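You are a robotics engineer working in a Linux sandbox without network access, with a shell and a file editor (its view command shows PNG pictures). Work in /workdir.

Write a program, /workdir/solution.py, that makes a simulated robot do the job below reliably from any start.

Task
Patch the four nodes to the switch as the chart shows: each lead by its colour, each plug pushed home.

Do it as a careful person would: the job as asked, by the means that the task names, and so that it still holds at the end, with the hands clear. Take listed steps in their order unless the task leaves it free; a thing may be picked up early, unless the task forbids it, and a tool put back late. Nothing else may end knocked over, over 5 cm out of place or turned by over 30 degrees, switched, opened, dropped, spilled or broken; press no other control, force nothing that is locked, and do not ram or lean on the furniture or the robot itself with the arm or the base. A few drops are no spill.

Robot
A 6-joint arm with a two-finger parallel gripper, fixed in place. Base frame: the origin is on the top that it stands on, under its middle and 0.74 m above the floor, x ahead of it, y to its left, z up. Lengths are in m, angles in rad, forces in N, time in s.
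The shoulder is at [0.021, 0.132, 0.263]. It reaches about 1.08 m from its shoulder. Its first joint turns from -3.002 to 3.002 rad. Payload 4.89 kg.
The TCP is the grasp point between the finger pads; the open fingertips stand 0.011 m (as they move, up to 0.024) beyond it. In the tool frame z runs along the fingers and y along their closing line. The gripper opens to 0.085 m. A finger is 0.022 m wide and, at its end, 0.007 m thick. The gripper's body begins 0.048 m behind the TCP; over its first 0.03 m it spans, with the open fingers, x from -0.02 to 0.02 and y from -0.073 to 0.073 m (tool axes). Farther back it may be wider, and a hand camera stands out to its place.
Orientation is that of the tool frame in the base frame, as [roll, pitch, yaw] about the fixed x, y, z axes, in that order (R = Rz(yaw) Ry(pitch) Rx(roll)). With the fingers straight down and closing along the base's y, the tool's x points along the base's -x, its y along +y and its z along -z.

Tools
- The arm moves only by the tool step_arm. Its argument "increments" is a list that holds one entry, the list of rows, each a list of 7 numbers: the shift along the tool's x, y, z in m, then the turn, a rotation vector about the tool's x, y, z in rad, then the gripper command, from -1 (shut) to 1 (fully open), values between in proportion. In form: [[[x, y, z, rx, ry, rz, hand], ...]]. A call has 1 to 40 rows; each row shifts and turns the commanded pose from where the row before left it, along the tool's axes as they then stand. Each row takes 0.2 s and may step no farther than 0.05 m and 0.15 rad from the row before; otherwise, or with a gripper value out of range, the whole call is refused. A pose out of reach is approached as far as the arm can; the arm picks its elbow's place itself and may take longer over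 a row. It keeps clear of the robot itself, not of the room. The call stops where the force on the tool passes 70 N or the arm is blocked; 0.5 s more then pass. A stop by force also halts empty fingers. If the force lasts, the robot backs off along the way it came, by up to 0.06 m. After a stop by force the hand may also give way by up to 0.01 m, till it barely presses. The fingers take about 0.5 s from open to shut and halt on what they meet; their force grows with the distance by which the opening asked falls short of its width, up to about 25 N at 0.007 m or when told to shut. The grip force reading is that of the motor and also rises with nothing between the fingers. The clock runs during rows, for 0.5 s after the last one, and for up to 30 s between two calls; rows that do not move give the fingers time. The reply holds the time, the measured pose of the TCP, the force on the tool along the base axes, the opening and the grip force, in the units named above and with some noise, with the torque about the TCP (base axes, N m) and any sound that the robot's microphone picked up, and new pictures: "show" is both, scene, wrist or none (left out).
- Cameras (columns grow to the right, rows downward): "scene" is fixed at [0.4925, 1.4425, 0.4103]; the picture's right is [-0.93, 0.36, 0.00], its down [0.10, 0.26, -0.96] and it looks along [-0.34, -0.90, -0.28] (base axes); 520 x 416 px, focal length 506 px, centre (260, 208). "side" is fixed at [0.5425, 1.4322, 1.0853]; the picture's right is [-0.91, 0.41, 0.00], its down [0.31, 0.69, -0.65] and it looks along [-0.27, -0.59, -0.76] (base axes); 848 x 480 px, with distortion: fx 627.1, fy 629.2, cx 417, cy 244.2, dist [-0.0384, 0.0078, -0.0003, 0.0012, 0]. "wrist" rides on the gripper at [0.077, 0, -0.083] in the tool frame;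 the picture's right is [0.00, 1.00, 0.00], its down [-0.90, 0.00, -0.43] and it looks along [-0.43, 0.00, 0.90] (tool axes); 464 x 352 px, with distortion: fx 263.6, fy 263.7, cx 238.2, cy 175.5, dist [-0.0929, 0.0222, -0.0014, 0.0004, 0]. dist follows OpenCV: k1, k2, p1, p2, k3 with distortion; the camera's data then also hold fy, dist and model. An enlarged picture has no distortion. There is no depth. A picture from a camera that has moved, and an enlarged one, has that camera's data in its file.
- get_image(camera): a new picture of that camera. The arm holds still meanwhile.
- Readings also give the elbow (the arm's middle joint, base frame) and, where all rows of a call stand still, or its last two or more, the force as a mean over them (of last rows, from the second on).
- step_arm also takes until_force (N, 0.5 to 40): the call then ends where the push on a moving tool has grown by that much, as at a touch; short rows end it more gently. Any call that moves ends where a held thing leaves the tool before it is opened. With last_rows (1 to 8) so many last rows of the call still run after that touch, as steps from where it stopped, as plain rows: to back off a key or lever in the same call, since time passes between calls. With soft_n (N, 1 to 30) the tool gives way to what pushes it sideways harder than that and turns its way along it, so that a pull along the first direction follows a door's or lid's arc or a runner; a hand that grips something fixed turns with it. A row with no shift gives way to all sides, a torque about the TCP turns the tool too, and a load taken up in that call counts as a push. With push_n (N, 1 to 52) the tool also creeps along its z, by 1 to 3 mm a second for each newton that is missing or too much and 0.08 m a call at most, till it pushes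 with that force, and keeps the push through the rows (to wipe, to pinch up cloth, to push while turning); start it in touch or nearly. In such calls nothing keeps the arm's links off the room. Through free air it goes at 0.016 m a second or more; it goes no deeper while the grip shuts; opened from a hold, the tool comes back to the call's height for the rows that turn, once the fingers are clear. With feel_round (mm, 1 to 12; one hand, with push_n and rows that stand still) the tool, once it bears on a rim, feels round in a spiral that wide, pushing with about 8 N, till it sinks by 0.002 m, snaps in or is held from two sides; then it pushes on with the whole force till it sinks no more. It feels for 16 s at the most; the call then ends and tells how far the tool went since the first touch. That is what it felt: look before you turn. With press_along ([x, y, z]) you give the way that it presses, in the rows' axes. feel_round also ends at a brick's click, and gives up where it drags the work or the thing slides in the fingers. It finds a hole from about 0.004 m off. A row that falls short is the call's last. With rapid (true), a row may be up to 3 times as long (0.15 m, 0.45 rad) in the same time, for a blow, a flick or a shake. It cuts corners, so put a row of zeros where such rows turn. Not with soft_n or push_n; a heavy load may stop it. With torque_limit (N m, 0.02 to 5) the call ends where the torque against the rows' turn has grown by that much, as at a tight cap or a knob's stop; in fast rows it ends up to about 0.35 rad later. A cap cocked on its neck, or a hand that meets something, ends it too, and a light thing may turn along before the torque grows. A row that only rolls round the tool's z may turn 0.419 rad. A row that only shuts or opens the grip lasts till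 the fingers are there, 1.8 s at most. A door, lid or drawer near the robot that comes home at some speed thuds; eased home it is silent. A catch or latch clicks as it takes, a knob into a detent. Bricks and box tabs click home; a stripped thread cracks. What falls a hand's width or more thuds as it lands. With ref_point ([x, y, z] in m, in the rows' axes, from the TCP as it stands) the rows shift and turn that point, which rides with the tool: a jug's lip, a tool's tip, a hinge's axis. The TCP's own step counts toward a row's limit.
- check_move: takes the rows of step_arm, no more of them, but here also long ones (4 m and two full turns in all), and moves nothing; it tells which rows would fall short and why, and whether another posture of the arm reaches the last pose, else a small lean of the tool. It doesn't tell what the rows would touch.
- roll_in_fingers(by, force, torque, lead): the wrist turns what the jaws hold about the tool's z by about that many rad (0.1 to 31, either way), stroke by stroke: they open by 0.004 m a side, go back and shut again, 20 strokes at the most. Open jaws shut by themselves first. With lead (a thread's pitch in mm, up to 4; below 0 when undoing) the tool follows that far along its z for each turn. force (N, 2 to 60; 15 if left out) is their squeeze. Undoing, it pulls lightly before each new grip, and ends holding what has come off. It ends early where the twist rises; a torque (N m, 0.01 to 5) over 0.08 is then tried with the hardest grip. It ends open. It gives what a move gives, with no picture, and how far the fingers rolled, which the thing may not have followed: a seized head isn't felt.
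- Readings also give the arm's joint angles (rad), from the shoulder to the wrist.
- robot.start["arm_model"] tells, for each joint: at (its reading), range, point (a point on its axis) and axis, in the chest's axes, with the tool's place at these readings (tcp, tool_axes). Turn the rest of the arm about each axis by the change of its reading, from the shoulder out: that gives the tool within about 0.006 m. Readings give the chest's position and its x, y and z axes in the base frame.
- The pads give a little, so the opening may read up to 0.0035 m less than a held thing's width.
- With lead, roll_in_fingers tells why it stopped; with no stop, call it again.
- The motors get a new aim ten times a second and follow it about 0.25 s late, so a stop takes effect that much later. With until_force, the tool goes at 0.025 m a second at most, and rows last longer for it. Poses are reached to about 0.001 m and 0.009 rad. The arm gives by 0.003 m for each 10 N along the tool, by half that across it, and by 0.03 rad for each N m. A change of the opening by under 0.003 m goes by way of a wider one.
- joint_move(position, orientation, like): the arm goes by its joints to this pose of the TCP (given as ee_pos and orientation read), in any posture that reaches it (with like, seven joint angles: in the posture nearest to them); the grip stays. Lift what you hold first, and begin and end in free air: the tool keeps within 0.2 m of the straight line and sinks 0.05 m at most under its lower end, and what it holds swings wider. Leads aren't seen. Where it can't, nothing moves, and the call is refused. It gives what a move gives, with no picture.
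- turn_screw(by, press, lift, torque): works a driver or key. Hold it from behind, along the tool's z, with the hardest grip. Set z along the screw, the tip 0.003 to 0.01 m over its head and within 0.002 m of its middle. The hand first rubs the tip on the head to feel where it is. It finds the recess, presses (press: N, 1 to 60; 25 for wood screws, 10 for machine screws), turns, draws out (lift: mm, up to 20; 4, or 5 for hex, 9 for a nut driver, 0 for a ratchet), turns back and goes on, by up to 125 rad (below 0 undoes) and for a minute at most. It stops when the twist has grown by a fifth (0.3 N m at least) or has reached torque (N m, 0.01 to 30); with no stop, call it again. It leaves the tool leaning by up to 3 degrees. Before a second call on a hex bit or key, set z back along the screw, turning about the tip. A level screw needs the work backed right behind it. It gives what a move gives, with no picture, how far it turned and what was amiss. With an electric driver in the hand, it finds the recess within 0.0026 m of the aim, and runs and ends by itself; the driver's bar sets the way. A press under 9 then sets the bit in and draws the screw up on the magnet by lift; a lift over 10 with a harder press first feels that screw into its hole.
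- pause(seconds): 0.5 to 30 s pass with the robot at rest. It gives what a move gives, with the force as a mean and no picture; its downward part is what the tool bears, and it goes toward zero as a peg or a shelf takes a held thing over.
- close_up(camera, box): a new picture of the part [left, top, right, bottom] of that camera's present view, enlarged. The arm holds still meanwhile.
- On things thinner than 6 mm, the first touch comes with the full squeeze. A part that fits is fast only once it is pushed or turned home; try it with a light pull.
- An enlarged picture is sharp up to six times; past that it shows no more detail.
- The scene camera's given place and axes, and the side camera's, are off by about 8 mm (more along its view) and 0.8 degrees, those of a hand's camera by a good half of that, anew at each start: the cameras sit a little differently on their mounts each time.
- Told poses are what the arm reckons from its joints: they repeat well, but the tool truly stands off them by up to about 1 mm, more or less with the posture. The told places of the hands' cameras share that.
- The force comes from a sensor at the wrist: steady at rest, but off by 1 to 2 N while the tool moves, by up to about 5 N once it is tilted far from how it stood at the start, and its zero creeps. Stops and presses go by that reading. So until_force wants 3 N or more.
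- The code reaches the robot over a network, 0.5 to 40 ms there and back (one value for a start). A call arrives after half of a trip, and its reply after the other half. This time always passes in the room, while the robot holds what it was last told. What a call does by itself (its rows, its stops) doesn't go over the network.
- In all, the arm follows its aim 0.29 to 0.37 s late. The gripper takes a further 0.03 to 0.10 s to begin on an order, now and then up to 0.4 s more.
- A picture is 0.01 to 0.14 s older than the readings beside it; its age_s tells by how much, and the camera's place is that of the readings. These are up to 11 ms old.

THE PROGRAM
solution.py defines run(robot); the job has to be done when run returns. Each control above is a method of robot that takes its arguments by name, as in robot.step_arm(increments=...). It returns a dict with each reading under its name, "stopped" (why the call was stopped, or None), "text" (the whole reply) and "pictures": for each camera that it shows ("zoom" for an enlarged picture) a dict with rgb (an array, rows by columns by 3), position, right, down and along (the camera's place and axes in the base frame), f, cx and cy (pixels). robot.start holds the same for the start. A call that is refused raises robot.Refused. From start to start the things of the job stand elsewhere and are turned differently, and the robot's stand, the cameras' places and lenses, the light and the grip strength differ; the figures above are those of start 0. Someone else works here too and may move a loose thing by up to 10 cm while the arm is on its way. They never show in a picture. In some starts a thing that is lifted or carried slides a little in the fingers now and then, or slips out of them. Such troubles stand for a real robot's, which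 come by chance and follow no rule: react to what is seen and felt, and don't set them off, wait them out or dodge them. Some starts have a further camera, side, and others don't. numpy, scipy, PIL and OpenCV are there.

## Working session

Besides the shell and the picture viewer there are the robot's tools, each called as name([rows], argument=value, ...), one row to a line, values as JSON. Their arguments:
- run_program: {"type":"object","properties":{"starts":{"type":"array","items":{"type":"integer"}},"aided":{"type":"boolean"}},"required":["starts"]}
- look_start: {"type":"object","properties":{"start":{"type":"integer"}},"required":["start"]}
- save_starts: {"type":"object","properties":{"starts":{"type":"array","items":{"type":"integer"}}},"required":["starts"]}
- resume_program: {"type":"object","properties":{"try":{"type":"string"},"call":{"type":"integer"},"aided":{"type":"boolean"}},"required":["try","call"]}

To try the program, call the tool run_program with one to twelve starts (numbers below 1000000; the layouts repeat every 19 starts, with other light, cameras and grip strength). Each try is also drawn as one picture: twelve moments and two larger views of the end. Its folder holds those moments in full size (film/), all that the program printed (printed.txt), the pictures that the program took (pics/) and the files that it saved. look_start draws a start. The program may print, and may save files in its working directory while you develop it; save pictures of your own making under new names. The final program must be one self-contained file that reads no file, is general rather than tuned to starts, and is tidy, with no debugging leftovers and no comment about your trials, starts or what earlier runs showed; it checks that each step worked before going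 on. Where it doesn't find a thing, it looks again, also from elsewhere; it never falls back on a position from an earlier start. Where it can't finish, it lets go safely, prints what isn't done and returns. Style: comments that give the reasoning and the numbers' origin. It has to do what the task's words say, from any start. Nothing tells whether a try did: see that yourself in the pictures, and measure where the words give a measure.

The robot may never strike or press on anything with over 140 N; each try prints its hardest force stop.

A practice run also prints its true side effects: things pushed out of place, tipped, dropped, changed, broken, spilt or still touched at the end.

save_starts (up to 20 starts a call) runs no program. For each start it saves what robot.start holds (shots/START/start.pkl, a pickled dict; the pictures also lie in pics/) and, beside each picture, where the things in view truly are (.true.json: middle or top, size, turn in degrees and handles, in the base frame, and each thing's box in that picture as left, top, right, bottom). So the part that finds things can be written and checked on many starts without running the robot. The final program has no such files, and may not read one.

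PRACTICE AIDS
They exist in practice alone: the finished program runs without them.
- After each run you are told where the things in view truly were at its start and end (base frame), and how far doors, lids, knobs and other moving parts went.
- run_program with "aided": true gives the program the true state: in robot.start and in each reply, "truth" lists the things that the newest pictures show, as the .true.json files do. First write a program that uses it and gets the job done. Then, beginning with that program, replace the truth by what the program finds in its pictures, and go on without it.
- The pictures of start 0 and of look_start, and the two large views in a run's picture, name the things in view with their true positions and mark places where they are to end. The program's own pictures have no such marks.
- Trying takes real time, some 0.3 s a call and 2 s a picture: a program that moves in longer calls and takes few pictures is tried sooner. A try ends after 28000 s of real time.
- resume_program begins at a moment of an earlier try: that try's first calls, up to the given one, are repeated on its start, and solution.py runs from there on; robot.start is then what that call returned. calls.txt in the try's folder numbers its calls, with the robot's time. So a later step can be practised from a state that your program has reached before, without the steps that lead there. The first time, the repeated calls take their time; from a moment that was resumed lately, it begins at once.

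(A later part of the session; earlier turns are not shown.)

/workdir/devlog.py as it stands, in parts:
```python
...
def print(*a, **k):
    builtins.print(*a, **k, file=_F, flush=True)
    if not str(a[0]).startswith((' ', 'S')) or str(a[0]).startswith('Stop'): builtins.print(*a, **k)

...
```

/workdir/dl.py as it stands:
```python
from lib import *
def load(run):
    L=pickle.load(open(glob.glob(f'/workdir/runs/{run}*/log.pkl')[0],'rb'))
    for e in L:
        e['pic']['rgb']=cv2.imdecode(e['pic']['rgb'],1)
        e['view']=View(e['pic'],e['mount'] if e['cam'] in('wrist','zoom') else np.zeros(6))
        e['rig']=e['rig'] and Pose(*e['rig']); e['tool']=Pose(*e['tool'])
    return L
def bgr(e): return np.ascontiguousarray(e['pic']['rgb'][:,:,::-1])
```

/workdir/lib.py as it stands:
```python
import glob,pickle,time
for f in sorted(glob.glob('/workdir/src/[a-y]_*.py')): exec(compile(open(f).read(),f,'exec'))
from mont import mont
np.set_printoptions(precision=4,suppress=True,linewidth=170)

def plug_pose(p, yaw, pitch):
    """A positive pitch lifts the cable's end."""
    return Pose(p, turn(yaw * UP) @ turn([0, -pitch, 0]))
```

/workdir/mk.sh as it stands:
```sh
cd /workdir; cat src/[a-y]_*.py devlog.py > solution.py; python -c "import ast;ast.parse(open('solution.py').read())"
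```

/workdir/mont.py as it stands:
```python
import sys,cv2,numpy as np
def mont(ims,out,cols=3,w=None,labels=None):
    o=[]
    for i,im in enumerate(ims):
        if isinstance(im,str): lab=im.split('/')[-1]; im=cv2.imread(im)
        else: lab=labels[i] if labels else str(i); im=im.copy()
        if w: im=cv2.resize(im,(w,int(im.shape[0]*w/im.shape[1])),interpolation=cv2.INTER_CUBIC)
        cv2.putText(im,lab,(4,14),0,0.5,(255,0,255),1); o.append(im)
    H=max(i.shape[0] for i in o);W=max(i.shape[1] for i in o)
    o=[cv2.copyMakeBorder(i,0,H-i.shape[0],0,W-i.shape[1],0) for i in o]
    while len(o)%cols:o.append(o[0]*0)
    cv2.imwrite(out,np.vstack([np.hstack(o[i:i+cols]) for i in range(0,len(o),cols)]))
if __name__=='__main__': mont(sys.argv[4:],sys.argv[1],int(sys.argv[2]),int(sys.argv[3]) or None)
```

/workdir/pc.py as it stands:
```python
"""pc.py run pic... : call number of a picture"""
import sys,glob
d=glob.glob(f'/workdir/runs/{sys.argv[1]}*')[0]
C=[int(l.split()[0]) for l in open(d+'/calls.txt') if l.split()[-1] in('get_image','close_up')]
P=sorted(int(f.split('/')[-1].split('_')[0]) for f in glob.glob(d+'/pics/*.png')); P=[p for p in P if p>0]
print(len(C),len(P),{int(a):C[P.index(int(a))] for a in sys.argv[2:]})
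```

```bash
cd /workdir && cat src/e_grasp.py; sed -n 200,347p src/c_leads.py
```

```text
# ---------------------------------------------------------------- where the hand fits

TIP, FINGER_HALF = 0.024, 0.011  # with the hand nearly shut, the fingertips stand 0.024 m beyond the TCP
TILT = 15 * DEG  # leaning back this much keeps the finger links off the rig's top edge
# The hand's outline by height over the fingertips: half its thickness, and how far it stands out
# beyond the pads. The fingers are measured from pictures, the body is as specified.
HAND_HEIGHTS = (0.0, 0.012, 0.036, 0.05, 0.07, 0.10, 0.11)
HAND_THICKNESS = (0.011, 0.011, 0.014, 0.015, 0.02, 0.02, 0.045)
HAND_FLANK = (0.007, 0.011, 0.016, 0.034, 0.055, 0.062, 0.062)
CAMERA_BALL = np.array([0.077, 0, -0.083]), 0.025
CLEAN = 8.0  # a grasp that costs less than this touches nothing but its plug


def hold_on(along, tilt, rise=0.0, yaw=0.0):
    """The tool in a plug's frame, with the fingers' low corner 0.8 mm + `rise` over the plug's underside."""
    axes = hand_axes(yaw, tilt)
    height = 0.0008 + rise + FINGER_HALF * abs(np.sin(tilt)) - BOOT[2]
    return Pose((along, 0, height) - TIP * axes[:, 2], axes)


def drawn_back(tool, distance):
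    return tool.shifted(-distance * tool.R[:, 2])


def lowest(tool):
    """The height of the fingertips' lowest corner."""
    return tool.p[2] + TIP * tool.R[2, 2] - FINGER_HALF * abs(tool.R[2, 0])


def gaps(tool, opening, balls):
    """From balls (x, y, z, radius): the least gap to the whole hand, and to the shaft that the tips come down."""
    local = tool.local(balls[:, :3])
    x, y = np.abs(local[:, :2]).T - balls[:, 3]
    y, up = y - opening / 2, TIP - local[:, 2] + balls[:, 3]
    whole = np.max([x - np.interp(up, HAND_HEIGHTS, HAND_THICKNESS), y - np.interp(up, HAND_HEIGHTS, HAND_FLANK), -up], 0)
    camera = np.linalg.norm(local - CAMERA_BALL[0], axis=1) - CAMERA_BALL[1]
    # The height of what lies on the bench is known three times as well as its place.
    shaft = np.max([x - FINGER_HALF, y - np.interp(up, HAND_HEIGHTS[:2], HAND_FLANK[:2]), -3 * up], 0)
    return np.minimum(whole, camera).min(initial=1), shaft.min(initial=1)


def balls(points, radius=0.0):
    points = np.reshape(points, (-1, 3))
    return np.column_stack([points, np.broadcast_to(radius, len(points))])


def plug_balls(plug):
    return balls(plug([(x, 0, 0) for x in (-0.019, -0.012, -0.005, 0.005, 0.017)]), (0.006, 0.006, 0.0065, 0.0065, 0.004))


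def rig_balls(rig):
    along = np.linspace(-RIG_HALF, RIG_HALF, 35)
    face = plane_grid(Pose(rig.p, rig.R[:, [1, 2, 0]]), along, np.linspace(0, RIG_HEIGHT, 9))
    return balls(np.vstack([face, plane_grid(rig.shifted(RIG_HEIGHT * UP), np.linspace(-RIG_DEPTH, 0, 9), along)
                            .transpose(1, 0, 2)]))


class Grasp:
    """`tool` is where the hand closes; `hold` is its pose in the plug's frame once the jaws have squared the plug."""

    def __init__(self, cost, tool, opening, hold, by_cable=False):
        self.cost, self.tool, self.opening, self.hold, self.by_cable = cost, tool, opening, hold, by_cable


class Room:
    """What stands round one plug: `firm` things that the hand must not touch, and `loose` leads.

    The lead of the colour `without` is left out, for planning where to put it.
    """

    def __init__(self, scene, plug=None, without=None):
        self.floor = scene.rig.p[2]
        # The pictures don't tell how high other things are; they are taken to rise steeply to 55 mm.
        inset = cv2.distanceTransform(scene.clutter.astype(np.uint8), cv2.DIST_L2, 3) * scene.CELL
        tops = scene.bench + np.minimum(0.008 + 2 * inset, 0.055)[..., None] * UP
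        self.things = balls(tops[::3, ::3][scene.clutter[::3, ::3]])
        firm, loose, self.own = [rig_balls(scene.rig)], [np.zeros((0, 4))], np.zeros((0, 3))
        for colour, other, cable in scene.ends:
            cable = cable.copy()
            cable[cable[:, 2] < self.floor + 0.0055, 2] = self.floor + CABLE_RADIUS
            if other is plug:
                self.own = cable
            elif colour != without:
                (firm if scene.is_seated(other) else loose).append(plug_balls(other))
                loose.append(balls(cable, CABLE_RADIUS))
        self.firm, self.loose = np.vstack(firm), np.vstack(loose)

    def cost(self, tool, opening, loose):
        """0 with 4 mm to spare, 10 where a fingertip meets a lead, and endless where the hand meets a firm thing."""
        if gaps(tool, opening, self.firm)[0] < 0.001:
            return np.inf
        whole, shaft = gaps(tool, opening, loose)
        things = gaps(tool, opening, self.things)[0]
        return 10 * np.clip(1 - shaft / 0.004, 0, 3) + 100 * np.clip(-whole, 0, 0.02) + 10 * np.clip(1 - things / 0.004, 0, 1.4)

    def on_floor(self, tool, height):
        return tool.shifted(UP * max(0, self.floor + height - lowest(tool)))

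    def boot_grasps(self, plug, to_insert=True):
        """Grasps across the boot, cheapest first.

        To insert, the fingers must lean back and stop short of the boot's front, or they would meet the rig.
        """
        loose = np.vstack([self.loose, balls(self.own[3:], CABLE_RADIUS)])
        stances = [(0.003, 15, 0), (0.0065, 15, 0), (0.005, 8, 0), (0.003, 25, 0)]
        if not to_insert:
            stances += [(along, tilt, yaw) for along in (-0.005, 0, 0.006)
                        for tilt, yaw in ((0, 0), (-15, 0), (0, 180), (15, 180))]
        found = []
        for (along, tilt, yaw), skew, rise, spare in itertools.product(
                stances, (0, 10, -10, 20, -20, 30, -30), (0, 0.002, 0.004), (0.005, 0.003)):
            if rise + 2 * FINGER_HALF * abs(np.sin(tilt * DEG)) > 0.01:  # too little of the pads would bear
                continue
            hold, squared = hold_on(along, tilt * DEG, rise, yaw * DEG), plug.nudged([0, 0, 0, 0, 0, skew * DEG])
            tool = self.on_floor(squared * hold, 0.0008)
            opening = 2 * (BOOT[1] * np.cos(skew * DEG) + BOOT[0] * abs(np.sin(skew * DEG)) + spare)
            oddness = (abs(skew) / 9 + abs(tilt - 15) / 20 + yaw / 180 + 400 * rise
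                       + 150 * abs(along - 0.003) + 400 * (0.005 - spare))
            found.append(Grasp(0.6 * oddness + self.cost(tool, opening, loose), tool, opening, squared.inverse() * tool))
        return sorted((g for g in found if g.cost < np.inf), key=lambda g: g.cost)

    def cable_grasps(self, plug):
        """Pinches of the cable, cheapest first; near the plug it is stiff enough to steer the plug by."""
        found = []
        for i in range(4, len(self.own) - 2):
            rest = np.vstack([self.own[:i - 4], self.own[i + 5:]])
            loose = np.vstack([self.loose, plug_balls(plug), balls(rest, CABLE_RADIUS)])
            for yaw in (0, np.pi):
                axes = hand_axes(heading(self.own[i + 2] - self.own[i - 2]) + yaw, 0)
                tool = self.on_floor(Pose(self.own[i] + (TIP - 0.007) * UP, axes), 0.0002)
                cost = 0.15 * i + yaw / 3 + self.cost(tool, 0.015, loose)
                found.append(Grasp(cost, tool, 0.015, flat_pose(plug.p, yaw_of(plug)).inverse() * tool, by_cable=True))
        return sorted((g for g in found if g.cost < np.inf), key=lambda g: g.cost)

    def crowding(self, points):
        """How far, summed up, other things come within 25 mm of these points on the bench."""
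        others = np.vstack([self.things, self.loose])
        apart = np.linalg.norm(points[:, None, :2] - others[:, :2], axis=-1) - others[:, 3]
        return np.clip(0.025 - apart.min(1, initial=1), 0, None).sum()
                filled[colour][level] = found
        # Pictures from above smear a cable upward and downward; blurring along z makes its true height stand out.
        self.thin = {colour: gaussian_filter1d(volume, 1.5, axis=0, mode="nearest") for colour, volume in filled.items()}
        for level in itertools.chain(*self.thin.values()):
            level -= cv2.blur(level, (9, 9))
        boots = rig(np.array([[port_place(port) + (x, 0, 0) for x in np.linspace(0.008, 0.028, 6)] for port in PORTS]))
        self.seated = {port: colour for colour, found in presence(views, boots).items()
                       for port, values in zip(PORTS, found) if values.mean() > 0.6}
        still = presence(views, boots, expected=True)
        self.seated.update({port: latched[port] for i, port in enumerate(PORTS)
                            if port in latched and still[latched[port]][i].mean() > 0.35})
        # Other things show as patches, wider than any plug, where most pictures don't see the grey bench.
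        covered = sum(view.sample(view.bare, self.bench) for view in views) < -0.5
        self.clutter = cv2.morphologyEx(covered.astype(np.uint8), cv2.MORPH_OPEN, np.ones((11, 11))) > 0
        self.plugs = {colour: self.loose_plugs(colour, volume) for colour, volume in filled.items()}
        for (colour, plugs), port in itertools.product(self.plugs.items(), PORTS):  # some may stick half way in a port
            loose = [plug for plug in plugs if np.linalg.norm(plug.p - seat(rig, port, 0.005).p) > 0.01]
            if len(loose) < len(plugs):
                self.seated[port], plugs[:] = colour, loose
        ends = [(colour, plug) for colour, plugs in self.plugs.items() for plug in plugs]
        ends += [(colour, seat(rig, port)) for port, colour in self.seated.items()]
        self.ends = [(colour, plug, self.cable_of(colour, plug)) for colour, plug in ends]
        self.piled = {(upper, lower) for upper, lower in itertools.permutations(COLOURS, 2) if self.lies_on(upper, lower)}
        del self.views, self.thin  # some 70 MB that aren't needed any more

    def is_seated(self, plug):
        return not any(plug is other for plugs in self.plugs.values() for other in plugs)

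    def course(self, colour):
        """Points 1 mm apart along all that is known of this lead."""
        lines = [np.vstack([plug([(x, 0, 0) for x in np.arange(-0.008, PLUG_END + 0.001, 0.004)]), cable])
                 for c, plug, cable in self.ends if c == colour]
        return [np.linspace(line[:-1], line[1:], 4, endpoint=False, axis=1).reshape(-1, 3) for line in lines]

    def lies_on(self, upper, lower):
        """Whether the first lead hides the second somewhere where they cross."""
        for line, other in itertools.product(self.course(upper), self.course(lower)):
            apart = cdist(line[:, :2], other[:, :2])
            for i in np.flatnonzero(apart.min(1) < 0.001):
                top = max(line[i], other[apart[i].argmin()], key=lambda point: point[2])
                covers = [np.mean([view.sample(view.cover[c], top[None, None]) for view in self.views]) for c in (upper, lower)]
                if covers[0] > covers[1] + 0.15:
                    return True
        return False

    def crossed(self, colour):
        """Whether the lead's two legs lie across each other, short of its bend."""
        legs = [line[:130, :2] for line in self.course(colour)]
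        return len(legs) == 2 and cdist(*legs).min() < 0.003

    def on_open_bench(self, plug):
        place = self.rig.local(plug.p)
        cell = (place - self.corner) / self.CELL
        return place[2] < 0.025 and not map_coordinates(self.clutter, cell[1::-1, None], order=0, mode="nearest")[0]

    def side(self, colour, plug):
        """1 if the rest of the lead lies to the plug's left, else -1. Plugs may lie crossed, so their cables tell."""
        own = next(cable for _, other, cable in self.ends if other is plug)
        rest = next((cable for c, other, cable in self.ends if c == colour and other is not plug), None)
        if rest is None:
            return 1 if plug.local(own[-1])[1] > 0 else -1
        i = min(len(own), len(rest), 20) - 1  # 80 mm on, short of the bend
        return 1 if np.cross(own[i] - plug.p, rest[i] - plug.p)[2] > 0 else -1

    def cable_of(self, colour, plug):
        """The plug's half of the cable, as far as it shows."""
        points, shown = self.follow(colour, plug, 0.55 * CABLE_LENGTH)
        return points[:1 + max(np.flatnonzero(shown > 0.2), default=0)]

    def follow(self, colour, plug, length):
        """(points 4 mm apart along the plug's cable, how clearly each shows), by a beam search."""
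        bends = np.array([(left, up) for left in np.linspace(-0.3, 0.3, 7) for up in (-0.15, 0, 0.15)])
        paths, ways = plug([[[PLUG_END, 0, 0]]]), np.array([[yaw_of(plug), pitch_of(plug)]])
        marks, totals = np.zeros((1, 0)), np.zeros(1)
        for _ in range(round(length / 0.004)):
            parents = np.repeat(np.arange(len(ways)), len(bends))
            yaw, pitch = (ways[:, None] + bends).reshape(-1, 2).T
            pitch = np.clip(pitch, -0.8, 0.8)
            level = np.cos(pitch)
            ends = paths[parents, -1] + 0.004 * np.column_stack([level * np.cos(yaw), level * np.sin(yaw), np.sin(pitch)])
            cells = (self.rig.local(ends) - self.corner) / self.CELL
            shown = map_coordinates(self.thin[colour], cells.T[::-1], order=1, mode="nearest")
            shown[(cells[:, 2] < -0.5) | (cells[:, :2] < 0).any(1) | (cells[:, 1::-1] > self.clutter.shape).any(1)] = 0
            sums = totals[parents] + shown * level ** 2 - np.tile(bends ** 2 @ (0.6, 2.0), len(ways))
            order = np.argsort(-sums)
            kinds = np.round(np.column_stack([cells, yaw * 5, pitch * 3])[order]) @ 300.0 ** np.arange(5)
            keep = order[np.sort(np.unique(kinds, return_index=True)[1])[:150]]
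            paths = np.concatenate([paths[parents[keep]], ends[keep, None]], 1)
            marks = np.column_stack([marks[parents[keep]], shown[keep]])
            ways, totals = np.column_stack([yaw, pitch])[keep], sums[keep]
        return paths[0, 1:], marks[0]

    def spots(self, volume, known):
        """Yields (score, pose) of plug-like spots, best first; the plugs `known` are rubbed out of the volume."""
        levels = [level for level in range(2, 30, 3) if volume[level].max() > 0.5]
        places = np.float32([self.bench + z * UP for z in self.heights[levels]]).reshape(-1, *self.bench.shape)
        layers, allowed = volume[levels], np.broadcast_to(1 - 0.4 * self.clutter, places.shape[:3]).copy()
        allowed[:, :6] = allowed[:, -6:] = 0  # at the grid's edge a big thing would look narrow
        for plug in known:
            local = np.abs(plug.local(places))
            layers[(local < BOOT + (0.002, 0.001, 0.008)).all(-1)] = 0
            allowed[(local < BOOT + (0.006, 0.003, 0.004)).all(-1)] = 0
        yaws = np.arange(0, 360, 12) * DEG
        patterns = [plug_pattern(yaw, self.CELL) for yaw in yaws]
        best, best_yaw = np.zeros((2, *layers.shape))
        for i, layer in enumerate(layers):
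            scores = np.array([cv2.filter2D(layer, -1, pattern, borderType=cv2.BORDER_CONSTANT) for pattern in patterns])
            best[i], best_yaw[i] = scores.max(0) * allowed[i], yaws[scores.argmax(0)]
        while best.max(initial=0) > 0.3:
            at = np.unravel_index(best.argmax(), best.shape)
            yield best[at], flat_pose(places[at], yaw_of(self.rig) + best_yaw[at])
            best[np.linalg.norm((places - places[at]) * [1, 1, 0.4], axis=-1) < 0.009] = 0

    def next_plug(self, colour, volume, known):
        """The likeliest further plug: its boot is full of the colour, its outline fits and a cable leaves it."""
        found = [(0.0, None)]
        for score, guess in itertools.islice(self.spots(volume, known), 7):
            plug, misfit = fit_plug(self.views, colour, guess, (0.005, 0.005, 0.005, 0, 0.15, 0.3), known)
            # A known plug's cone, or its mirror image in the switch's face, is no further plug.
            again = any((np.abs(other.local(plug.p) - (0.01, 0, 0)) < (0.035, 0.008, 0.012)).all() for other in known)
            if misfit < 0.45 and not again:
                boot = plane_grid(plug, np.linspace(-0.009, 0.009, 7), np.linspace(-0.005, 0.005, 5))
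                full, cable = presence(self.views, boot)[colour].mean(), self.follow(colour, plug, 0.1)[1].mean()
                # A kink may hide the cable from the search; but look-alikes never lie on the open bench.
                benefit = 0.4 * (self.wide and self.on_open_bench(plug))
                found.append((0.5 * score + full + 3 * min(cable, 0.35) - misfit + benefit, plug))
                self.log.append((colour, len(known), score, misfit, full, cable, found[-1][0], plug))  #DBG
                if found[-1][0] > 2.25 + benefit:
                    break
        merit, plug = max(found, key=lambda f: f[0])
        return plug if merit > 1.85 else None  # a plug in plain view has about 2.5, and a look-alike under 1.8

    def loose_plugs(self, colour, volume):
        seats, plugs = [seat(self.rig, port) for port, c in self.seated.items() if c == colour], []
        while len(seats + plugs) < 2 and (plug := self.next_plug(colour, volume, seats + plugs)):
            plugs.append(plug)
        for i, plug in enumerate(plugs):
            others = plugs[:i] + plugs[i + 1:]
            if others and np.linalg.norm(others[0].p - plug.p) < 0.035:
                plug = fit_plug(self.views, colour, plug, (0.005, 0.005, 0.005, 0, 0.15, 0.3), others)[0]
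            # Heights come out up to 3 mm too great, and a plug on a cable lies 3.6 mm up: anything less is flat on the bench.
            floor = self.rig.p[2] + BOOT[2]
            if plug.p[2] < floor + 0.0033:
                flat = flat_pose((*plug.p[:2], floor), yaw_of(plug))
                plug = fit_plug(self.views, colour, flat, (0.003, 0.003, 0, 0, 0, 0.1), others)[0]
            plugs[i] = plug
        return plugs
    log = []  #DBG
```

```bash
cd /workdir && cat src/a_base.py; cat resume.py; cat devlog.py
```

```text
"""Patch four nodes to a switch as the chart shows.

The fixed cameras tell roughly where the rig (the switch and its nodes) stands. The hand camera then
measures it by its ports, reads the chart and maps the leads, anew before each step. Each plug is
taken by its boot, lined up by sight, pushed till its latch snaps and tried with a pull. A lead that
lies in the way, or whose plug can't be taken cleanly, is first laid elsewhere.
"""
import contextlib
import functools
import itertools

import cv2
import numpy as np
from scipy.ndimage import gaussian_filter1d, map_coordinates
from scipy.optimize import least_squares
from scipy.spatial.distance import cdist
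from scipy.spatial.transform import Rotation

UP = np.array([0.0, 0.0, 1.0])
DEG = np.pi / 180


class Trouble(Exception):
    """A step that didn't work out; the text says which."""


def turn(vector):
    return Rotation.from_rotvec(vector).as_matrix()


def turn_between(a, b):
    """Rotation vector, in the axes of a, that takes the axes a to the axes b."""
    return Rotation.from_matrix(a.T @ b).as_rotvec()


def wrap(angle):
    return (angle + np.pi) % (2 * np.pi) - np.pi


def heading(vector):
    return np.arctan2(vector[1], vector[0])


class Pose:
    """A place and three axes (the columns of R)."""

    def __init__(self, p=(0, 0, 0), R=np.eye(3)):
        self.p, self.R = np.array(p, float), np.array(R, float)

    def __call__(self, points):
        return np.asarray(points) @ self.R.T + self.p

    def __mul__(self, other):
        return Pose(self(other.p), self.R @ other.R)

    def local(self, points):
        return (np.asarray(points) - self.p) @ self.R

    def inverse(self):
        return Pose(-self.p @ self.R, self.R.T)

    def shifted(self, by):
        return Pose(self.p + by, self.R)

    def nudged(self, six):
        """Shifted and turned along and about its own axes."""
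        return self * Pose(six[:3], turn(six[3:]))


def flat_pose(p, yaw):
    return Pose(p, turn(yaw * UP))


def hand_axes(yaw, tilt):
    """Fingers down with the camera on the side `yaw`, then the wrist leaned that way by `tilt`."""
    return turn(yaw * UP) @ turn([0, tilt, 0]) @ np.diag([1.0, -1.0, -1.0])


# ---------------------------------------------------------------- the arm

class Arm:
    """Turns goal poses into rows of step_arm, and knows which poses the joints allow."""

    def __init__(self, robot):
        self.robot = robot
        self.model = {k: np.array(v, float) for k, v in robot.start["arm_model"].items()}
        self.chest = Pose(robot.start["chest position"], np.array(robot.start["chest axes"]).T)
        self.reading = robot.start
        self.aim = self.pose  # rows add to the commanded pose, not to the measured one
        self.grip = 1.0

    @property
    def pose(self):
        return Pose(self.reading["ee_pos"], Rotation.from_euler("xyz", self.reading["orientation"]).as_matrix())

    @property
    def joints(self):
        return np.array(self.reading["joint angles"])

    @property
    def force(self):
        return np.array(self.reading.get("mean force", self.reading["wrist_force"]))

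    @property
    def opening(self):
        return self.reading["gripper_width"]

    def forward(self, joints):
        """The tool's pose and its Jacobian at these joint angles."""
        m, link, lines = self.model, self.chest, []
        for angle, point, axis in zip(joints - m["at"], m["point"], m["axis"]):
            lines.append((link(point), link.R @ axis))
            R = cv2.Rodrigues(axis * angle)[0]
            link = link * Pose(point - R @ point, R)
        tool = link * Pose(m["tcp"], m["tool_axes"].T)
        points, axes = np.array(lines).transpose(1, 0, 2)
        return tool, np.hstack([np.cross(axes, tool.p - points), axes]).T

    def solve(self, goal, joints, spare):
        """Joint angles near `joints` for this pose, `spare` rad clear of their ends; else None."""
        for _ in range(25):
            tool, J = self.forward(joints)
            miss = np.r_[goal.p - tool.p, cv2.Rodrigues(goal.R @ tool.R.T)[0].ravel()]
            if np.abs(miss).max() < 5e-4:
                low, high = self.model["range"].T
                # An elbow bent by under 0.2 rad is too near the stretched arm to move finely.
                inside = (low == high) | ((joints > low + spare) & (joints < high - spare))
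                return joints if inside.all() and joints[3] > 0.2 + spare else None
            step = J.T @ np.linalg.solve(J @ J.T + 1e-5 * np.eye(6), miss)
            joints = joints + step * min(1.0, 0.4 / np.abs(step).max())
        return None

    @staticmethod
    def line(start, goal, step, laps=0):
        """Poses on a straight line; `laps` adds whole turns about the vertical."""
        spin = wrap(heading(goal.R[:, 1]) - heading(start.R[:, 1]))
        rest = turn_between(start.R, turn(-spin * UP) @ goal.R)
        spin += 2 * np.pi * laps
        angle = abs(spin) + np.linalg.norm(rest)
        n = int(max(1, np.ceil(np.linalg.norm(goal.p - start.p) / step), np.ceil(angle / min(0.14, 5 * step))))
        return [Pose(start.p + (goal.p - start.p) * t, turn(spin * t * UP) @ start.R @ turn(rest * t))
                for t in np.arange(1, n + 1) / n]

    def route(self, goals, step=0.045, either_way=True, spare=0.02):
        """The poses of a path through the goals that the joints allow, or None.

        The last joint has less than one turn, so the hand may have to turn the long way round.
        """
        at, joints, poses = self.aim, self.joints, []
        for goal in goals:
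            for laps in (0, 1, -1) if either_way else (0,):
                reached = joints
                for pose in self.line(at, goal, 0.12, laps):
                    reached = self.solve(pose, reached, spare)
                    if reached is None:
                        break
                if reached is not None:
                    poses += self.line(at, goal, step, laps)
                    at, joints = goal, reached
                    break
            else:
                return None
        return poses

    def can(self, *goals):
        """Whether it gets through these poses by the short way round, with room in the joints for later corrections."""
        return self.route(goals, either_way=False, spare=0.1) is not None

    def send(self, poses, rest=1, **options):
        """Runs through the poses, then stands for `rest` rows. False if a call ended early."""
        poses = list(poses)
        poses += [poses[-1] if poses else self.aim] * rest
        for first in range(0, len(poses), 40):
            rows = []
            for pose in poses[first:first + 40]:
                rows.append([*self.aim.local(pose.p), *turn_between(self.aim.R, pose.R), self.grip])
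                self.aim = pose
            try:
                self.reading = self.robot.step_arm(increments=[np.array(rows).tolist()], **options)
            except self.robot.Refused as refusal:
                self.aim = self.pose
                raise Trouble(f"a move was refused ({refusal})") from refusal
            cut_short = self.reading["stopped"] or "out of reach" in self.reading["text"]
            if cut_short or "push_n" in options:
                self.aim = self.pose
            if cut_short:
                return False
        return True

    def move(self, *goals, step=0.045, either_way=True, **options):
        route = self.route(goals, step, either_way)
        if route is None:
            raise Trouble("a pose is out of reach")
        return self.send(route, **options)

    def shift(self, by, step=0.01, **options):
        return self.send(self.line(self.aim, self.aim.shifted(by), step), **options)

    def settle_at(self, goal, within=0.0003, tries=4):
        """Trims the aim till the measured pose is at the goal; the joints have about 1 mm of play."""
        for _ in range(tries):
            miss, twist = goal.p - self.pose.p, turn_between(self.pose.R, goal.R)
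            if np.linalg.norm(miss) < within and np.linalg.norm(twist) < 0.012:
                return
            twist = twist * (np.linalg.norm(twist) > 0.008)
            self.send(self.line(self.aim, Pose(self.aim.p + miss, self.aim.R @ turn(twist)), 0.01))

    def set_opening(self, width):
        """The command runs from -1 to 1 over the gripper's 0.085 m; it takes effect with the next rows."""
        self.grip = float(np.clip(2 * width / 0.085 - 1, -1, 1))

    def open_to(self, width):
        self.set_opening(width)
        self.send([], rest=3)


# ---------------------------------------------------------------- pictures

class View:
    """A picture with its camera. `mount` corrects the told place of the hand camera."""

    def __init__(self, picture, mount=np.zeros(6)):
        self.rgb = picture["rgb"]
        self.size = np.array(self.rgb.shape[1::-1])
        axes = np.column_stack([picture["right"], picture["down"], picture["along"]])
        self.told = Pose(picture["position"], Rotation.from_matrix(axes).as_matrix())
        self.camera = self.told.nudged(mount)
        self.focal = np.array([picture["f"], picture.get("fy", picture["f"])])
        self.centre = np.array([picture["cx"], picture["cy"]]) - 0.5  # OpenCV counts from a pixel's middle
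        self.dist = picture.get("dist")

    def project(self, points, camera=None):
        """Pixels of points in the base frame; points that can't be seen land far outside."""
        c = (camera or self.camera).local(points)
        depth = np.maximum(c[..., 2], 1e-6)
        x, y = np.clip(c[..., 0] / depth, -2, 2), np.clip(c[..., 1] / depth, -2, 2)
        if self.dist is not None:
            k1, k2, p1, p2, k3 = self.dist
            r = x * x + y * y
            gain = 1 + r * (k1 + r * (k2 + r * k3))
            x, y = (x * gain + 2 * p1 * x * y + p2 * (r + 2 * x * x),
                    y * gain + p1 * (r + 2 * y * y) + 2 * p2 * x * y)
        return np.stack([x, y], -1) * self.focal + self.centre

    def holds(self, pixels, border=0):
        return np.all((pixels >= border) & (pixels <= self.size - 1 - border), axis=-1)

    def sample(self, image, points):
        """The image's values at a 2-D grid of points, 0 outside the picture."""
        pixels = self.project(points).astype(np.float32)
        return cv2.remap(image, pixels[..., 0], pixels[..., 1], cv2.INTER_LINEAR)

    @property
    def grey(self):
        return self.rgb.astype(np.float32).mean(-1)


def plane_grid(pose, xs, ys):
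    """Points of the pose's x-y plane; rows follow ys and columns xs."""
    x, y = np.meshgrid(xs, ys)
    return pose(np.stack([x, y, np.zeros_like(x)], -1))


# ---- development only: picks up the state of a logged run
def run(robot):
    robot = Tap(robot); job = Job(robot); robot.job = job
    job.rig = Pose(@RIG@); job.mount = np.array(@MOUNT@); job.home = set(@HOME@); job.scene = 0
    job.wanted = dict(zip('A3B1C4D2', ['red'] * 2 + ['green'] * 2 + ['yellow'] * 2 + ['blue'] * 2))
    try:
        @EXTRA@
        job.patch()
    except Trouble as t: print('Stopped:', t)
    finally: robot.dump()
    print('home', sorted(job.home))


# ---- development only: keeps every picture with the true state
import pickle, time
np.set_printoptions(precision=1, suppress=True, linewidth=200)
LOG = []
import builtins
_F = open('details.txt', 'w')
def print(*a, **k):
    builtins.print(*a, **k, file=_F, flush=True)
    if not str(a[0]).startswith((' ', 'S')) or str(a[0]).startswith('Stop'): builtins.print(*a, **k)

class Tap:
    def __init__(self, robot):
        self._r = robot; self.start = robot.start; self.Refused = robot.Refused; self.tag = ''; self.job = None; self.truth = {}; self.n = 0; self.k = 0; self.troubles = 0
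        self.seen = {}
    def __getattr__(self, name):
        f = getattr(self._r, name)
        def call(**k):
            r = f(**k); self.n += 1
            if r.get('stopped'): print('   [%d stop: %s]' % (self.n, r['stopped'][:70]))
            elif 'out of reach' in r.get('text', ''): print('   [%d %s]' % (self.n, r['text'][:260].replace('\n', ' ')))
            for cam, p in r.get('pictures', {}).items():
                q = dict(p); q['rgb'] = cv2.imencode('.png', p['rgb'])[1]
                j = self.job
                LOG.append(dict(tag=self.tag, cam=cam, n=self.n, k=self.k, pic=q, truth=r.get('truth'), rig=j.rig and (j.rig.p, j.rig.R), mount=j.mount.copy(),
                                tool=(j.arm.pose.p, j.arm.pose.R), opening=j.arm.opening, home=set(j.home), hold=j.hold and (j.hold.p, j.hold.R), white=j.white))
            return r
        return call
    def scene(self, sc):
        t = ' '.join('%s(%.0f,%.0f,%.0f,%.0f°)' % (c[0], *sc.rig.local(p.p) * 1000, wrap(yaw_of(p) - yaw_of(sc.rig)) / DEG) for c, P in sc.plugs.items() for p in P)
        print('S%d #%d' % (self.k, self.n), ''.join(sc.seated), t); self.k += 1
    def trouble(self):
        self.troubles += 1
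        if self.troubles >= 7: raise Trouble('too many troubles (dev)')
    def dump(self):
        pickle.dump(LOG, open('log.pkl', 'wb'))
```

```bash
cd /workdir && ls runs | grep 028; d=$(ls -d runs/028*587*); ls $d; cat $d/printed.txt; sed -n '350,380p' $d/calls.txt | cut -c1-260
```

```text
028_start570
028_start571
028_start573
028_start575
028_start577
028_start579
028_start581
028_start583
028_start585
028_start587
calls.txt
film
film.png
pics
printed.txt
solution.py
the yellow plug didn't lie flat; looking again
All four leads are patched and latched.
350 711.9 s step_arm
351 713.7 s step_arm
352 713.7 s get_image
353 715.3 s step_arm
354 715.3 s get_image
355 716.8 s step_arm
356 716.8 s get_image
357 718.2 s step_arm
358 718.2 s get_image
359 723.9 s step_arm
360 726.1 s step_arm
361 726.1 s get_image
362 726.2 s close_up
363 727.3 s step_arm
364 729.7 s step_arm
365 730.5 s step_arm
366 731.8 s step_arm
367 733.4 s step_arm
368 736.2 s step_arm
369 736.2 s get_image
370 737.7 s step_arm
371 737.7 s get_image
372 739.1 s step_arm
373 739.1 s get_image
374 740.5 s step_arm
375 740.5 s get_image
376 745.5 s step_arm
377 747.8 s step_arm
378 747.8 s get_image
379 747.8 s close_up
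380 748.9 s step_arm
```

```bash
cd /workdir && cat > solution.py <<'EOF'
def run(robot):
    print(robot.start["text"][:900])
    r = robot.get_image(camera="wrist")
    robot.close_up(camera="wrist", box=[150, 150, 330, 290])
    robot.get_image(camera="scene")
EOF
awk '{t=$2; d=t-p; p=t; if ($4=="step_arm" && d<1.0) print $1, d}' runs/028_start587/calls.txt | head -40
```

```text
365 0.8
```

resume_program(try="028_start587", call=365, aided=true)

```text
start 587: the program ran to its end; ended at 731 s after 3 calls; force stops 1, the hardest at 70 N; side effects: none; picture: runs/029_start587/film.png
truly, at the start (base frame, m): red patch lead middle [0.23, 0.759, 0.003]; red patch plug middle [0.136, 0.758, 0.006], turned 77.0 degrees; red patch plug middle [0.146, 0.8, 0.006], turned 77.0 degrees; green patch lead middle [0.247, 0.633, 0.003]; green patch plug middle [0.166, 0.587, 0.006], turned 107.0 degrees; green patch plug middle [0.153, 0.628, 0.006], turned 107.0 degrees; yellow patch lead middle [0.307, 0.847, 0.003]; yellow patch plug middle [0.213, 0.844, 0.006], turned 79.0 degrees; yellow patch plug middle [0.222, 0.886, 0.006], turned 79.0 degrees; blue patch lead middle [0.32, 0.693, 0.003]; blue patch plug middle [0.228, 0.67, 0.006], turned 93.0 degrees; blue patch plug middle [0.228, 0.712, 0.006], turned 90.0 degrees
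truly, at the end (base frame, m): red patch lead middle [0.175, 0.67, 0.021]; red patch plug middle [0.094, 0.591, 0.042], turned 89.0 degrees; red patch plug middle [0.1, 0.755, 0.042], turned 89.0 degrees; green patch lead middle [0.184, 0.662, 0.023]; green patch plug middle [0.095, 0.637, 0.042], turned 88.0 degrees; green patch plug middle [0.098, 0.695, 0.042], turned 88.0 degrees; yellow patch lead middle [0.364, 0.866, 0.003]; yellow patch plug middle [0.27, 0.863, 0.007], turned 73.0 degrees; yellow patch plug middle [0.286, 0.926, 0.006], turned 68.0 degrees; blue patch lead middle [0.182, 0.805, 0.023]; blue patch plug middle [0.099, 0.726, 0.042], turned 92.0 degrees; blue patch plug middle [0.105, 0.888, 0.042], turned 87.0 degrees; power module middle [0.277, 0.955, 0.025], turned 90.0 degrees; grey relay middle [0.277, 0.997, 0.022], turned 90.0 degrees; yellow node module middle [0.177, 0.955, 0.03], turned 90.0 degrees; module holder middle [0.175, 0.976, 0.007], turned 90.0 degrees
time: 730.5
ee_pos: [0.2915, 0.8315, 0.0282]
orientation: [-3.121, 0.248, -0.63]
wrist_force: [0.5, -0.2, 0.3]
mean force: [4.48, -9.68, 21.05]
moment: [0.02, 0.05, 0.01]
gripper_width: 0.018
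grasp_force: 0.1
joint angles: [1.075, 1.129, 0.0, 0.941, 2.126, 1.328, -1.426]
elbow: [0.2371, 0.341, 0.4449]
joints allow a turn about the tool's z of: [4.363, -1.571]
chest position: [0.0, -0.0001, 0.2632]
chest axes: [[1.0, 0.0, 0.0], [0.0, 1.0, 0.0], [0.0, 0.0, 1.0]]
stops so far: 1, the hardest at 70 N
stopped in row 1: the force on the tool passed its limit at 70 N (the readings are from after the stop); the commanded pose is now the measured one
```

```bash
cd /workdir && ls runs/029_start587/pics | tail -8; ls runs/028_start587/pics | sed -n '1,400p' | awk -F_ '$1>=392 && $1<=400' | grep png; python pc.py 2>&1 | head -3; cat pm.py | head -20
```

```text
402_wrist.json
402_wrist.png
403_zoom.json
403_zoom.png
404_scene.json
404_scene.png
393_wrist.png
396_wrist.png
397_zoom.png
Traceback (most recent call last):
  File "/workdir/pc.py", line 3, in <module>
    d=glob.glob(f'/workdir/runs/{sys.argv[1]}*')[0]
"""pm.py run name name ... : montage of saved pictures"""
import sys,glob,cv2
from mont import mont
d=glob.glob(f'/workdir/runs/{sys.argv[1]}*')[0]
F=[sorted(glob.glob(f'{d}/pics/{int(a):03d}_*.png'))[0] for a in sys.argv[2:]]
mont([cv2.imread(f) for f in F],'v/m.png',min(4,len(F)),400 if len(F)>3 else 530,[f.split('/')[-1] for f in F])
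```

```bash
cd /workdir && python - <<'EOF'
import cv2
from mont import mont
F=['runs/028_start587/pics/396_wrist.png','runs/028_start587/pics/397_zoom.png','runs/029_start587/pics/402_wrist.png','runs/029_start587/pics/403_zoom.png']
mont([cv2.imread(f) for f in F],'v/m.png',2,600,[f.split('/')[-1] for f in F])
EOF
```

```text
(no output)
```

View /workdir/v/m.png

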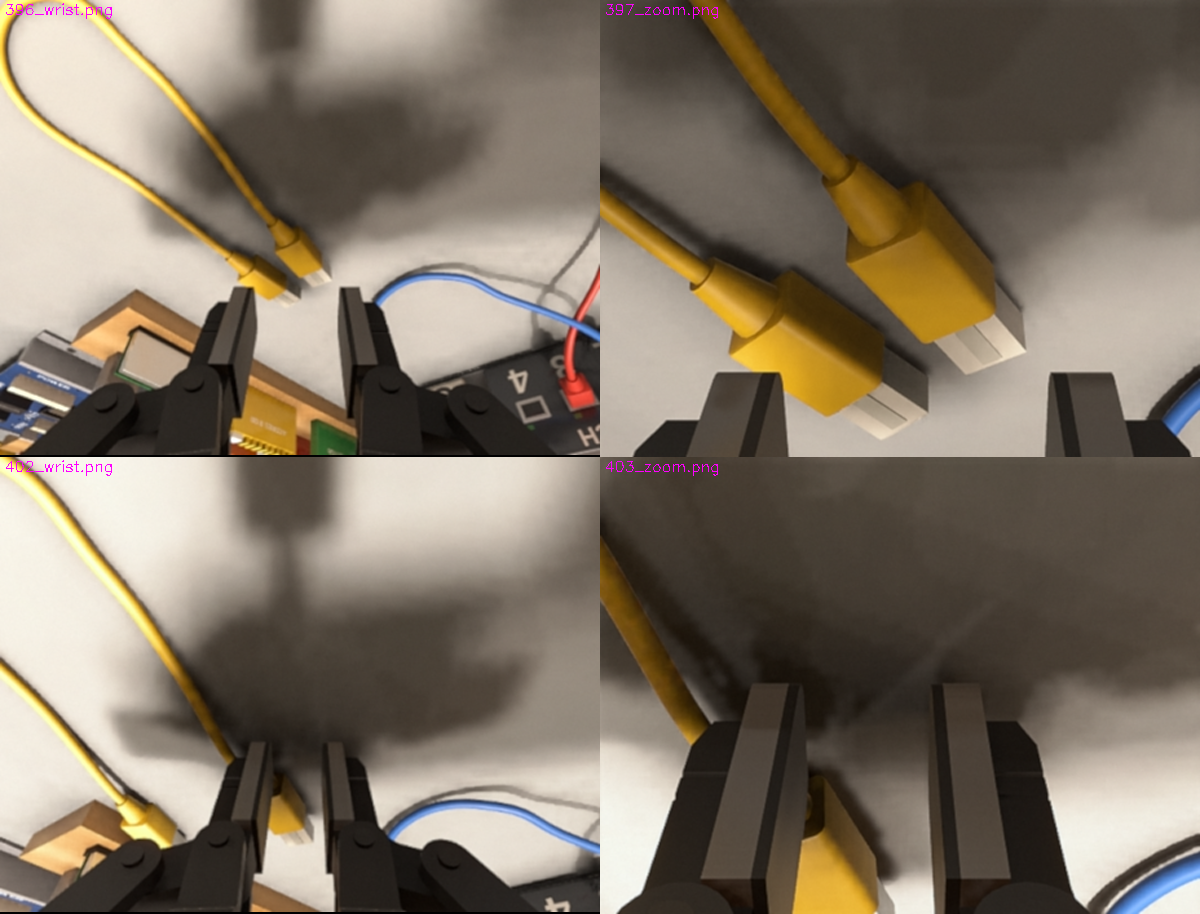

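```bash
cd /workdir && cat > solution.py <<'EOF'
import numpy as np
def run(robot):
    s=robot.start
    print(s["text"][:330].replace('\n',' '), s.get('stopped'))
    robot.close_up(camera="wrist", box=[130, 150, 330, 300])
    w=s['gripper_width']
    while w>0.0155:
        w=max(w-0.0032,0.0125)
        g=2*w/0.085-1
        r=robot.step_arm(increments=[[[0,0,0,0,0,0,g]]*2])
        print(round(w,4), r['gripper_width'], r['wrist_force'], r.get('mean force'), r['stopped'], r['grasp_force'])
        robot.close_up(camera="wrist", box=[130, 150, 330, 300])
EOF
```

```text
(no output)
```

resume_program(try="028_start587", call=364, aided=true)

```text
start 587: the program ran to its end; ended at 735 s after 11 calls; force stops 0; side effects: pt yellow plug0 is still touched; picture: runs/030_start587/film.png
truly, at the start (base frame, m): red patch lead middle [0.23, 0.759, 0.003]; red patch plug middle [0.136, 0.758, 0.006], turned 77.0 degrees; red patch plug middle [0.146, 0.8, 0.006], turned 77.0 degrees; green patch lead middle [0.247, 0.633, 0.003]; green patch plug middle [0.166, 0.587, 0.006], turned 107.0 degrees; green patch plug middle [0.153, 0.628, 0.006], turned 107.0 degrees; yellow patch lead middle [0.307, 0.847, 0.003]; yellow patch plug middle [0.213, 0.844, 0.006], turned 79.0 degrees; yellow patch plug middle [0.222, 0.886, 0.006], turned 79.0 degrees; blue patch lead middle [0.32, 0.693, 0.003]; blue patch plug middle [0.228, 0.67, 0.006], turned 93.0 degrees; blue patch plug middle [0.228, 0.712, 0.006], turned 90.0 degrees
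truly, at the end (base frame, m): red patch lead middle [0.175, 0.67, 0.021]; red patch plug middle [0.094, 0.591, 0.042], turned 89.0 degrees; red patch plug middle [0.1, 0.755, 0.042], turned 89.0 degrees; green patch lead middle [0.184, 0.662, 0.023]; green patch plug middle [0.095, 0.637, 0.042], turned 88.0 degrees; green patch plug middle [0.098, 0.695, 0.042], turned 88.0 degrees; yellow patch lead middle [0.364, 0.829, 0.003]; yellow patch plug middle [0.279, 0.84, 0.006], turned 54.0 degrees; yellow patch plug middle [0.277, 0.866, 0.006], turned 84.0 degrees; blue patch lead middle [0.182, 0.805, 0.023]; blue patch plug middle [0.099, 0.726, 0.042], turned 92.0 degrees; blue patch plug middle [0.105, 0.888, 0.042], turned 87.0 degrees; power module middle [0.277, 0.955, 0.025], turned 90.0 degrees; grey relay middle [0.277, 0.997, 0.022], turned 90.0 degrees; yellow node module middle [0.177, 0.955, 0.03], turned 90.0 degrees; module holder middle [0.175, 0.976, 0.007], turned 90.0 degrees
time: 729.7 ee_pos: [0.2904, 0.8314, 0.0275] orientation: [-3.135, 0.25, -0.63] wrist_force: [0.7, -0.5, 0.4] moment: [0.09, 0.07, -0.01] gripper_width: 0.0295 grasp_force: 0.1 joint angles: [1.075, 1.134, 0.0, 0.923, 2.1, 1.325, -1.431] elbow: [0.2369, 0.3418, 0.4421] joints allow a turn about the tool's z of: [4.363, -1.571] c None
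0.0263 0.0267 [0.9, -0.2, 0.0] [0.74, -0.28, 0.14] None 0.0
0.0231 0.0229 [0.9, -0.4, 0.0] [0.8, -0.29, 0.09] None 0.0
0.0199 0.0201 [0.8, -0.2, 0.1] [0.77, -0.34, 0.26] None 0.0
0.0167 0.0164 [0.9, -0.5, 0.3] [0.76, -0.41, 0.39] None 0.1
0.0135 0.0149 [0.8, -0.4, 0.5] [0.9, -0.5, 0.45] None 3.7
```

```bash
cd /workdir && cat runs/028_start579/printed.txt; cat sr.py; cat t24.py | head -50
```

```text
the blue plug didn't lie flat; looking again
the fingers met something beside the blue plug; looking again
the fingers met something beside the blue plug; looking again
the fingers met something beside the blue plug; looking again
the blue lead can't be taken anywhere; looking again
no free blue plug shows; looking again
the blue lead can't be taken anywhere; looking again
the blue plug isn't where it was; looking again
the blue plug isn't where it was; looking again
the fingers met something beside the blue plug; looking again
the blue plug isn't where it was; looking again
the blue plug isn't where it was; looking again
the fingers met something beside the blue plug; looking again
the blue plug isn't where it was; looking again
the blue plug isn't where it was; looking again
the fingers met something beside the blue plug; looking again
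the blue plug isn't where it was; looking again
the blue plug isn't where it was; looking again
the blue lead can't be taken anywhere; looking again
the blue plug isn't where it was; looking again
the blue plug isn't where it was; looking again
the blue lead can't be taken anywhere; looking again
the blue plug isn't where it was; looking again
the blue plug isn't where it was; looking again
the blue lead can't be taken anywhere; looking again
the blue plug isn't where it was; looking again
the blue plug isn't where it was; looking again
the fingers met something beside the blue plug; looking again
the blue lead can't be taken anywhere; looking again
Not patched: D
"""sr.py run [station]: one survey picture per step, cropped"""
from dl import *
import sys
L=load(sys.argv[1]); i=int(sys.argv[2]) if len(sys.argv)>2 else 3
ims=[];lab=[]
for k in sorted({e['k'] for e in L}):
    E=[e for e in L if e['k']==k and e['tag']=='survey']
    if len(E)>i and (len(sys.argv)<4 or str(k) in sys.argv[3].split(',')): ims.append(bgr(E[i])[:260]); lab.append(str(k))
mont(ims,'v/m.png',4,400,lab)
import glob,re,numpy as np
P=dict(zip("AB1234CD", (-149,-103,-45,-15,15,45,103,149)))
low=dict(red='A',green='B',yellow='4',blue='2')
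rows=[]
for d in sorted(glob.glob('runs/021*')+glob.glob('runs/026*')+glob.glob('runs/027*')):
    T=open(d+'/details.txt').read(); B=re.split(r'S\d+ #\d+',T)[1:]
    for a,b in zip(B,B[1:]):
        m=re.search(r'first (\w+) (\w) \[([^\]]*)\]',a); h=re.search(r'heights \[([^\]]*)\]',a)
        if not m or not h or 'True [' not in a: continue
        c,port=m[1],m[2]; L=[float(x) for x in m[3].split()]; side=1 if low[c]==port else -1
        f=lambda t:[tuple(map(int,x)) for x in re.findall(c[0]+r'\((-?\d+),(-?\d+),(-?\d+),(-?\d+)',t.split('\n')[0])]
        A,Bb=f(a),f(b)
        if len(A)!=2 or len(Bb)!=1: continue
        p=min(A,key=lambda q:side*q[1])
        rows.append((side*(L[1]-p[1]),p[0]-L[0],side*(Bb[0][1]-L[1]),Bb[0][0]-L[0],h[1],d[-3:],c))
rows.sort(reverse=True); print(len(rows))
for r in rows:
    if r[0]>20 or r[2]<50: print(*r)
print(np.percentile([r[2] for r in rows],[5,25,50,75,95]))
```

```bash
cd /workdir && python t24.py; cat pc.py; cat kin.py; cat off.py; ls runs/028_start579/pics | wc -l
```

```text
113
112.0 87.0 78.0 16.0 288, 288, 288 132 yellow
111.0 85.0 81.0 16.0 289, 289, 289 398 yellow
111.0 15.0 -114.0 -13.0 289, 289, 289 128 red
110.0 15.0 -112.0 -14.0 290, 290, 290 394 red
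93.0 71.0 67.0 10.0 115, 290, 290 394 yellow
90.0 58.0 95.0 23.0 290, 290, 290 131 green
90.0 56.0 88.0 4.0 290, 290, 290 389 green
89.0 59.0 88.0 12.0 289, 289, 289 397 green
89.0 54.0 92.0 21.0 290, 290, 290 388 green
78.0 58.0 79.0 3.0 89, 289, 289 384 yellow
75.0 71.0 68.0 35.0 190, 290, 290 391 yellow
47.0 130.0 96.0 69.0 265, 190, 290 389 yellow
32.0 140.0 95.0 42.0 289, 289, 289 392 green
[70.6 79.  85.  92.  99. ]
"""pc.py run pic... : call number of a picture"""
import sys,glob
d=glob.glob(f'/workdir/runs/{sys.argv[1]}*')[0]
C=[int(l.split()[0]) for l in open(d+'/calls.txt') if l.split()[-1] in('get_image','close_up')]
P=sorted(int(f.split('/')[-1].split('_')[0]) for f in glob.glob(d+'/pics/*.png')); P=[p for p in P if p>0]
print(len(C),len(P),{int(a):C[P.index(int(a))] for a in sys.argv[2:]})
"""offline job at a logged survey, with a kinematic stand-in for the robot"""
from dl import *
def job_at(run,k,home,layout,wide=False):
    L=load(run); E=[e for e in L if e['k']==k and e['tag'] in('survey','wide')]
    s=pickle.load(open(f'shots/{layout}/start.pkl','rb'))
    class R: start=s
    job=Job(R); e=E[-1]; job.rig=e['rig']; job.mount=e['mount']; job.home=set(home)
    V=[LeadView(e['pic'],e['mount'],e['white'],e['tool']) for e in E]
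    job.scene=None; job.wanted=dict(zip('A3B1C4D2', ['red'] * 2 + ['green'] * 2 + ['yellow'] * 2 + ['blue'] * 2)); job.scene=Scene(V,job.rig,{p:job.wanted[p] for p in home},len(E)>4)
    put(job.arm,e['tool']); return job
def put(arm,*goals):
    j=arm.joints
    for p in arm.route(goals): j=arm.solve(p,j,0.0)
    g=goals[-1]; arm.reading=dict(arm.reading); arm.reading['joint angles']=j; arm.reading['ee_pos']=g.p; arm.reading['orientation']=Rotation.from_matrix(g.R).as_euler('xyz'); arm.aim=g
    return j
import off
def job_off(run,last,home,layout,count=4):
    d=glob.glob(f'runs/{run}*')[0]; rig,mount=off.calib(d); N=[n for n in off.numbers(d) if n<=last][-count:]
    s=pickle.load(open(f'shots/{layout}/start.pkl','rb'))
    class R: start=s
    job=Job(R); job.rig=Pose(rig.p,rig.R); job.mount=mount; job.home=set(home)
    job.wanted=dict(zip('A3B1C4D2', ['red'] * 2 + ['green'] * 2 + ['yellow'] * 2 + ['blue'] * 2))
    P=[off.pic(d,n) for n in N]; white=white_of(np.vstack([p['rgb'][:200,100:360] for p in P[:4]]))
    job.scene=Scene([LeadView(p,mount,white,off.hand_of(p)) for p in P],job.rig,{p:job.wanted[p] for p in home},count>4)
    h=off.hand_of(P[-1]); put(job.arm,Pose(h.p,h.R)); return job
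def dry(job):
    def pick(c,plug,g): put(job.arm,drawn_back(g.tool,CLEAR),g.tool); job.hold=g.hold; print('\npick',job.rig.local(plug.p)*1000,round(g.cost,1))
    def carry(*W):
        print('\ncarry',[(job.rig.local(w.p)*1000).round().tolist() for w in W]); put(job.arm,*[w*job.hold for w in W])
    job.pick,job.carry,job.insert,job.let_go=pick,carry,lambda *a:0,lambda:0
    sc=job.scene; print(' '.join('%s(%.0f,%.0f,%.0f,%.0f°)' % (c[0], *sc.rig.local(p.p) * 1000, wrap(yaw_of(p) - yaw_of(sc.rig)) / DEG) for c, P in sc.plugs.items() for p in P),sc.piled)
"""offline access to a final-build run"""
from lib import *
import json
def pic(d,n):
    f=sorted(glob.glob(f'{d}/pics/{n:03d}_*.png'))[0]; p=json.load(open(f[:-3]+'json')); p['rgb']=cv2.imread(f)[:,:,::-1].copy(); return p
def numbers(d,cam='wrist'): return sorted(int(f.split('/')[-1].split('_')[0]) for f in glob.glob(f'{d}/pics/*_{cam}.png'))
def hand_of(p):
    s=pickle.load(open('/workdir/shots/0/start.pkl','rb'))
    t=Pose(s['ee_pos'],Rotation.from_euler('xyz',s['orientation']).as_matrix())
    return View(p).told*(View(s['pictures']['wrist']).told.inverse()*t)
def calib(d):
    N=[n for n in numbers(d) if n>0]; p=pic(d,N[0])
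    _,rough,mount=rig_search(p,0.008*np.arange(-2,3),hand_of(p).p*[1,1,0],0.35,0.0025)[0]; rig=rough; P=[]
    for n in N[1:7]:
        P.append(pic(d,n)); S=[(View(q,mount),spot_ports(View(q,mount),rig,0.012 if len(P)==1 else 0.005)) for q in P]
        rig,mount,m=fit_rig(S,rough,mount,(0.02,0.02,0.003,0.1),True)
    return rig,mount
def views_of(d,ns,mount):
    P=[pic(d,n) for n in ns]; white=white_of(np.vstack([p['rgb'][:200,100:360] for p in P[:4]]))
    return [LeadView(p,mount,white,hand_of(p)) for p in P]
668
```

```bash
cd /workdir && sh mk.sh && python - <<'EOF'
import glob
d='runs/028_start579'
C=[int(l.split()[0]) for l in open(d+'/calls.txt') if l.split()[-1] in('get_image','close_up')]
P=sorted(int(f.split('/')[-1].split('_')[0]) for f in glob.glob(d+'/pics/*.png')); P=[p for p in P if p>0]
print([(c,p) for c,p in zip(C,P) if 200<c<330])
EOF
```

```text
[(203, 231), (204, 232), (215, 245), (217, 247), (219, 249), (221, 251), (224, 254), (225, 255), (234, 266), (235, 267), (257, 290), (259, 292), (261, 294), (263, 296), (266, 299), (267, 300), (277, 311), (279, 313), (281, 315), (283, 317), (296, 331), (298, 333), (300, 335), (302, 337), (315, 351), (317, 353), (319, 355), (321, 357), (324, 361), (325, 362)]
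```

```bash
cd /workdir && python - <<'EOF'
import cv2,glob
from mont import mont
F=[glob.glob(f'runs/028_start579/pics/{n:03d}_*.png')[0] for n in (249,251,254,294,296,299,317,337,357)]
mont([cv2.imread(f) for f in F],'v/m.png',3,464,[f.split('/')[-1] for f in F])
EOF
```

```text
(no output)
```

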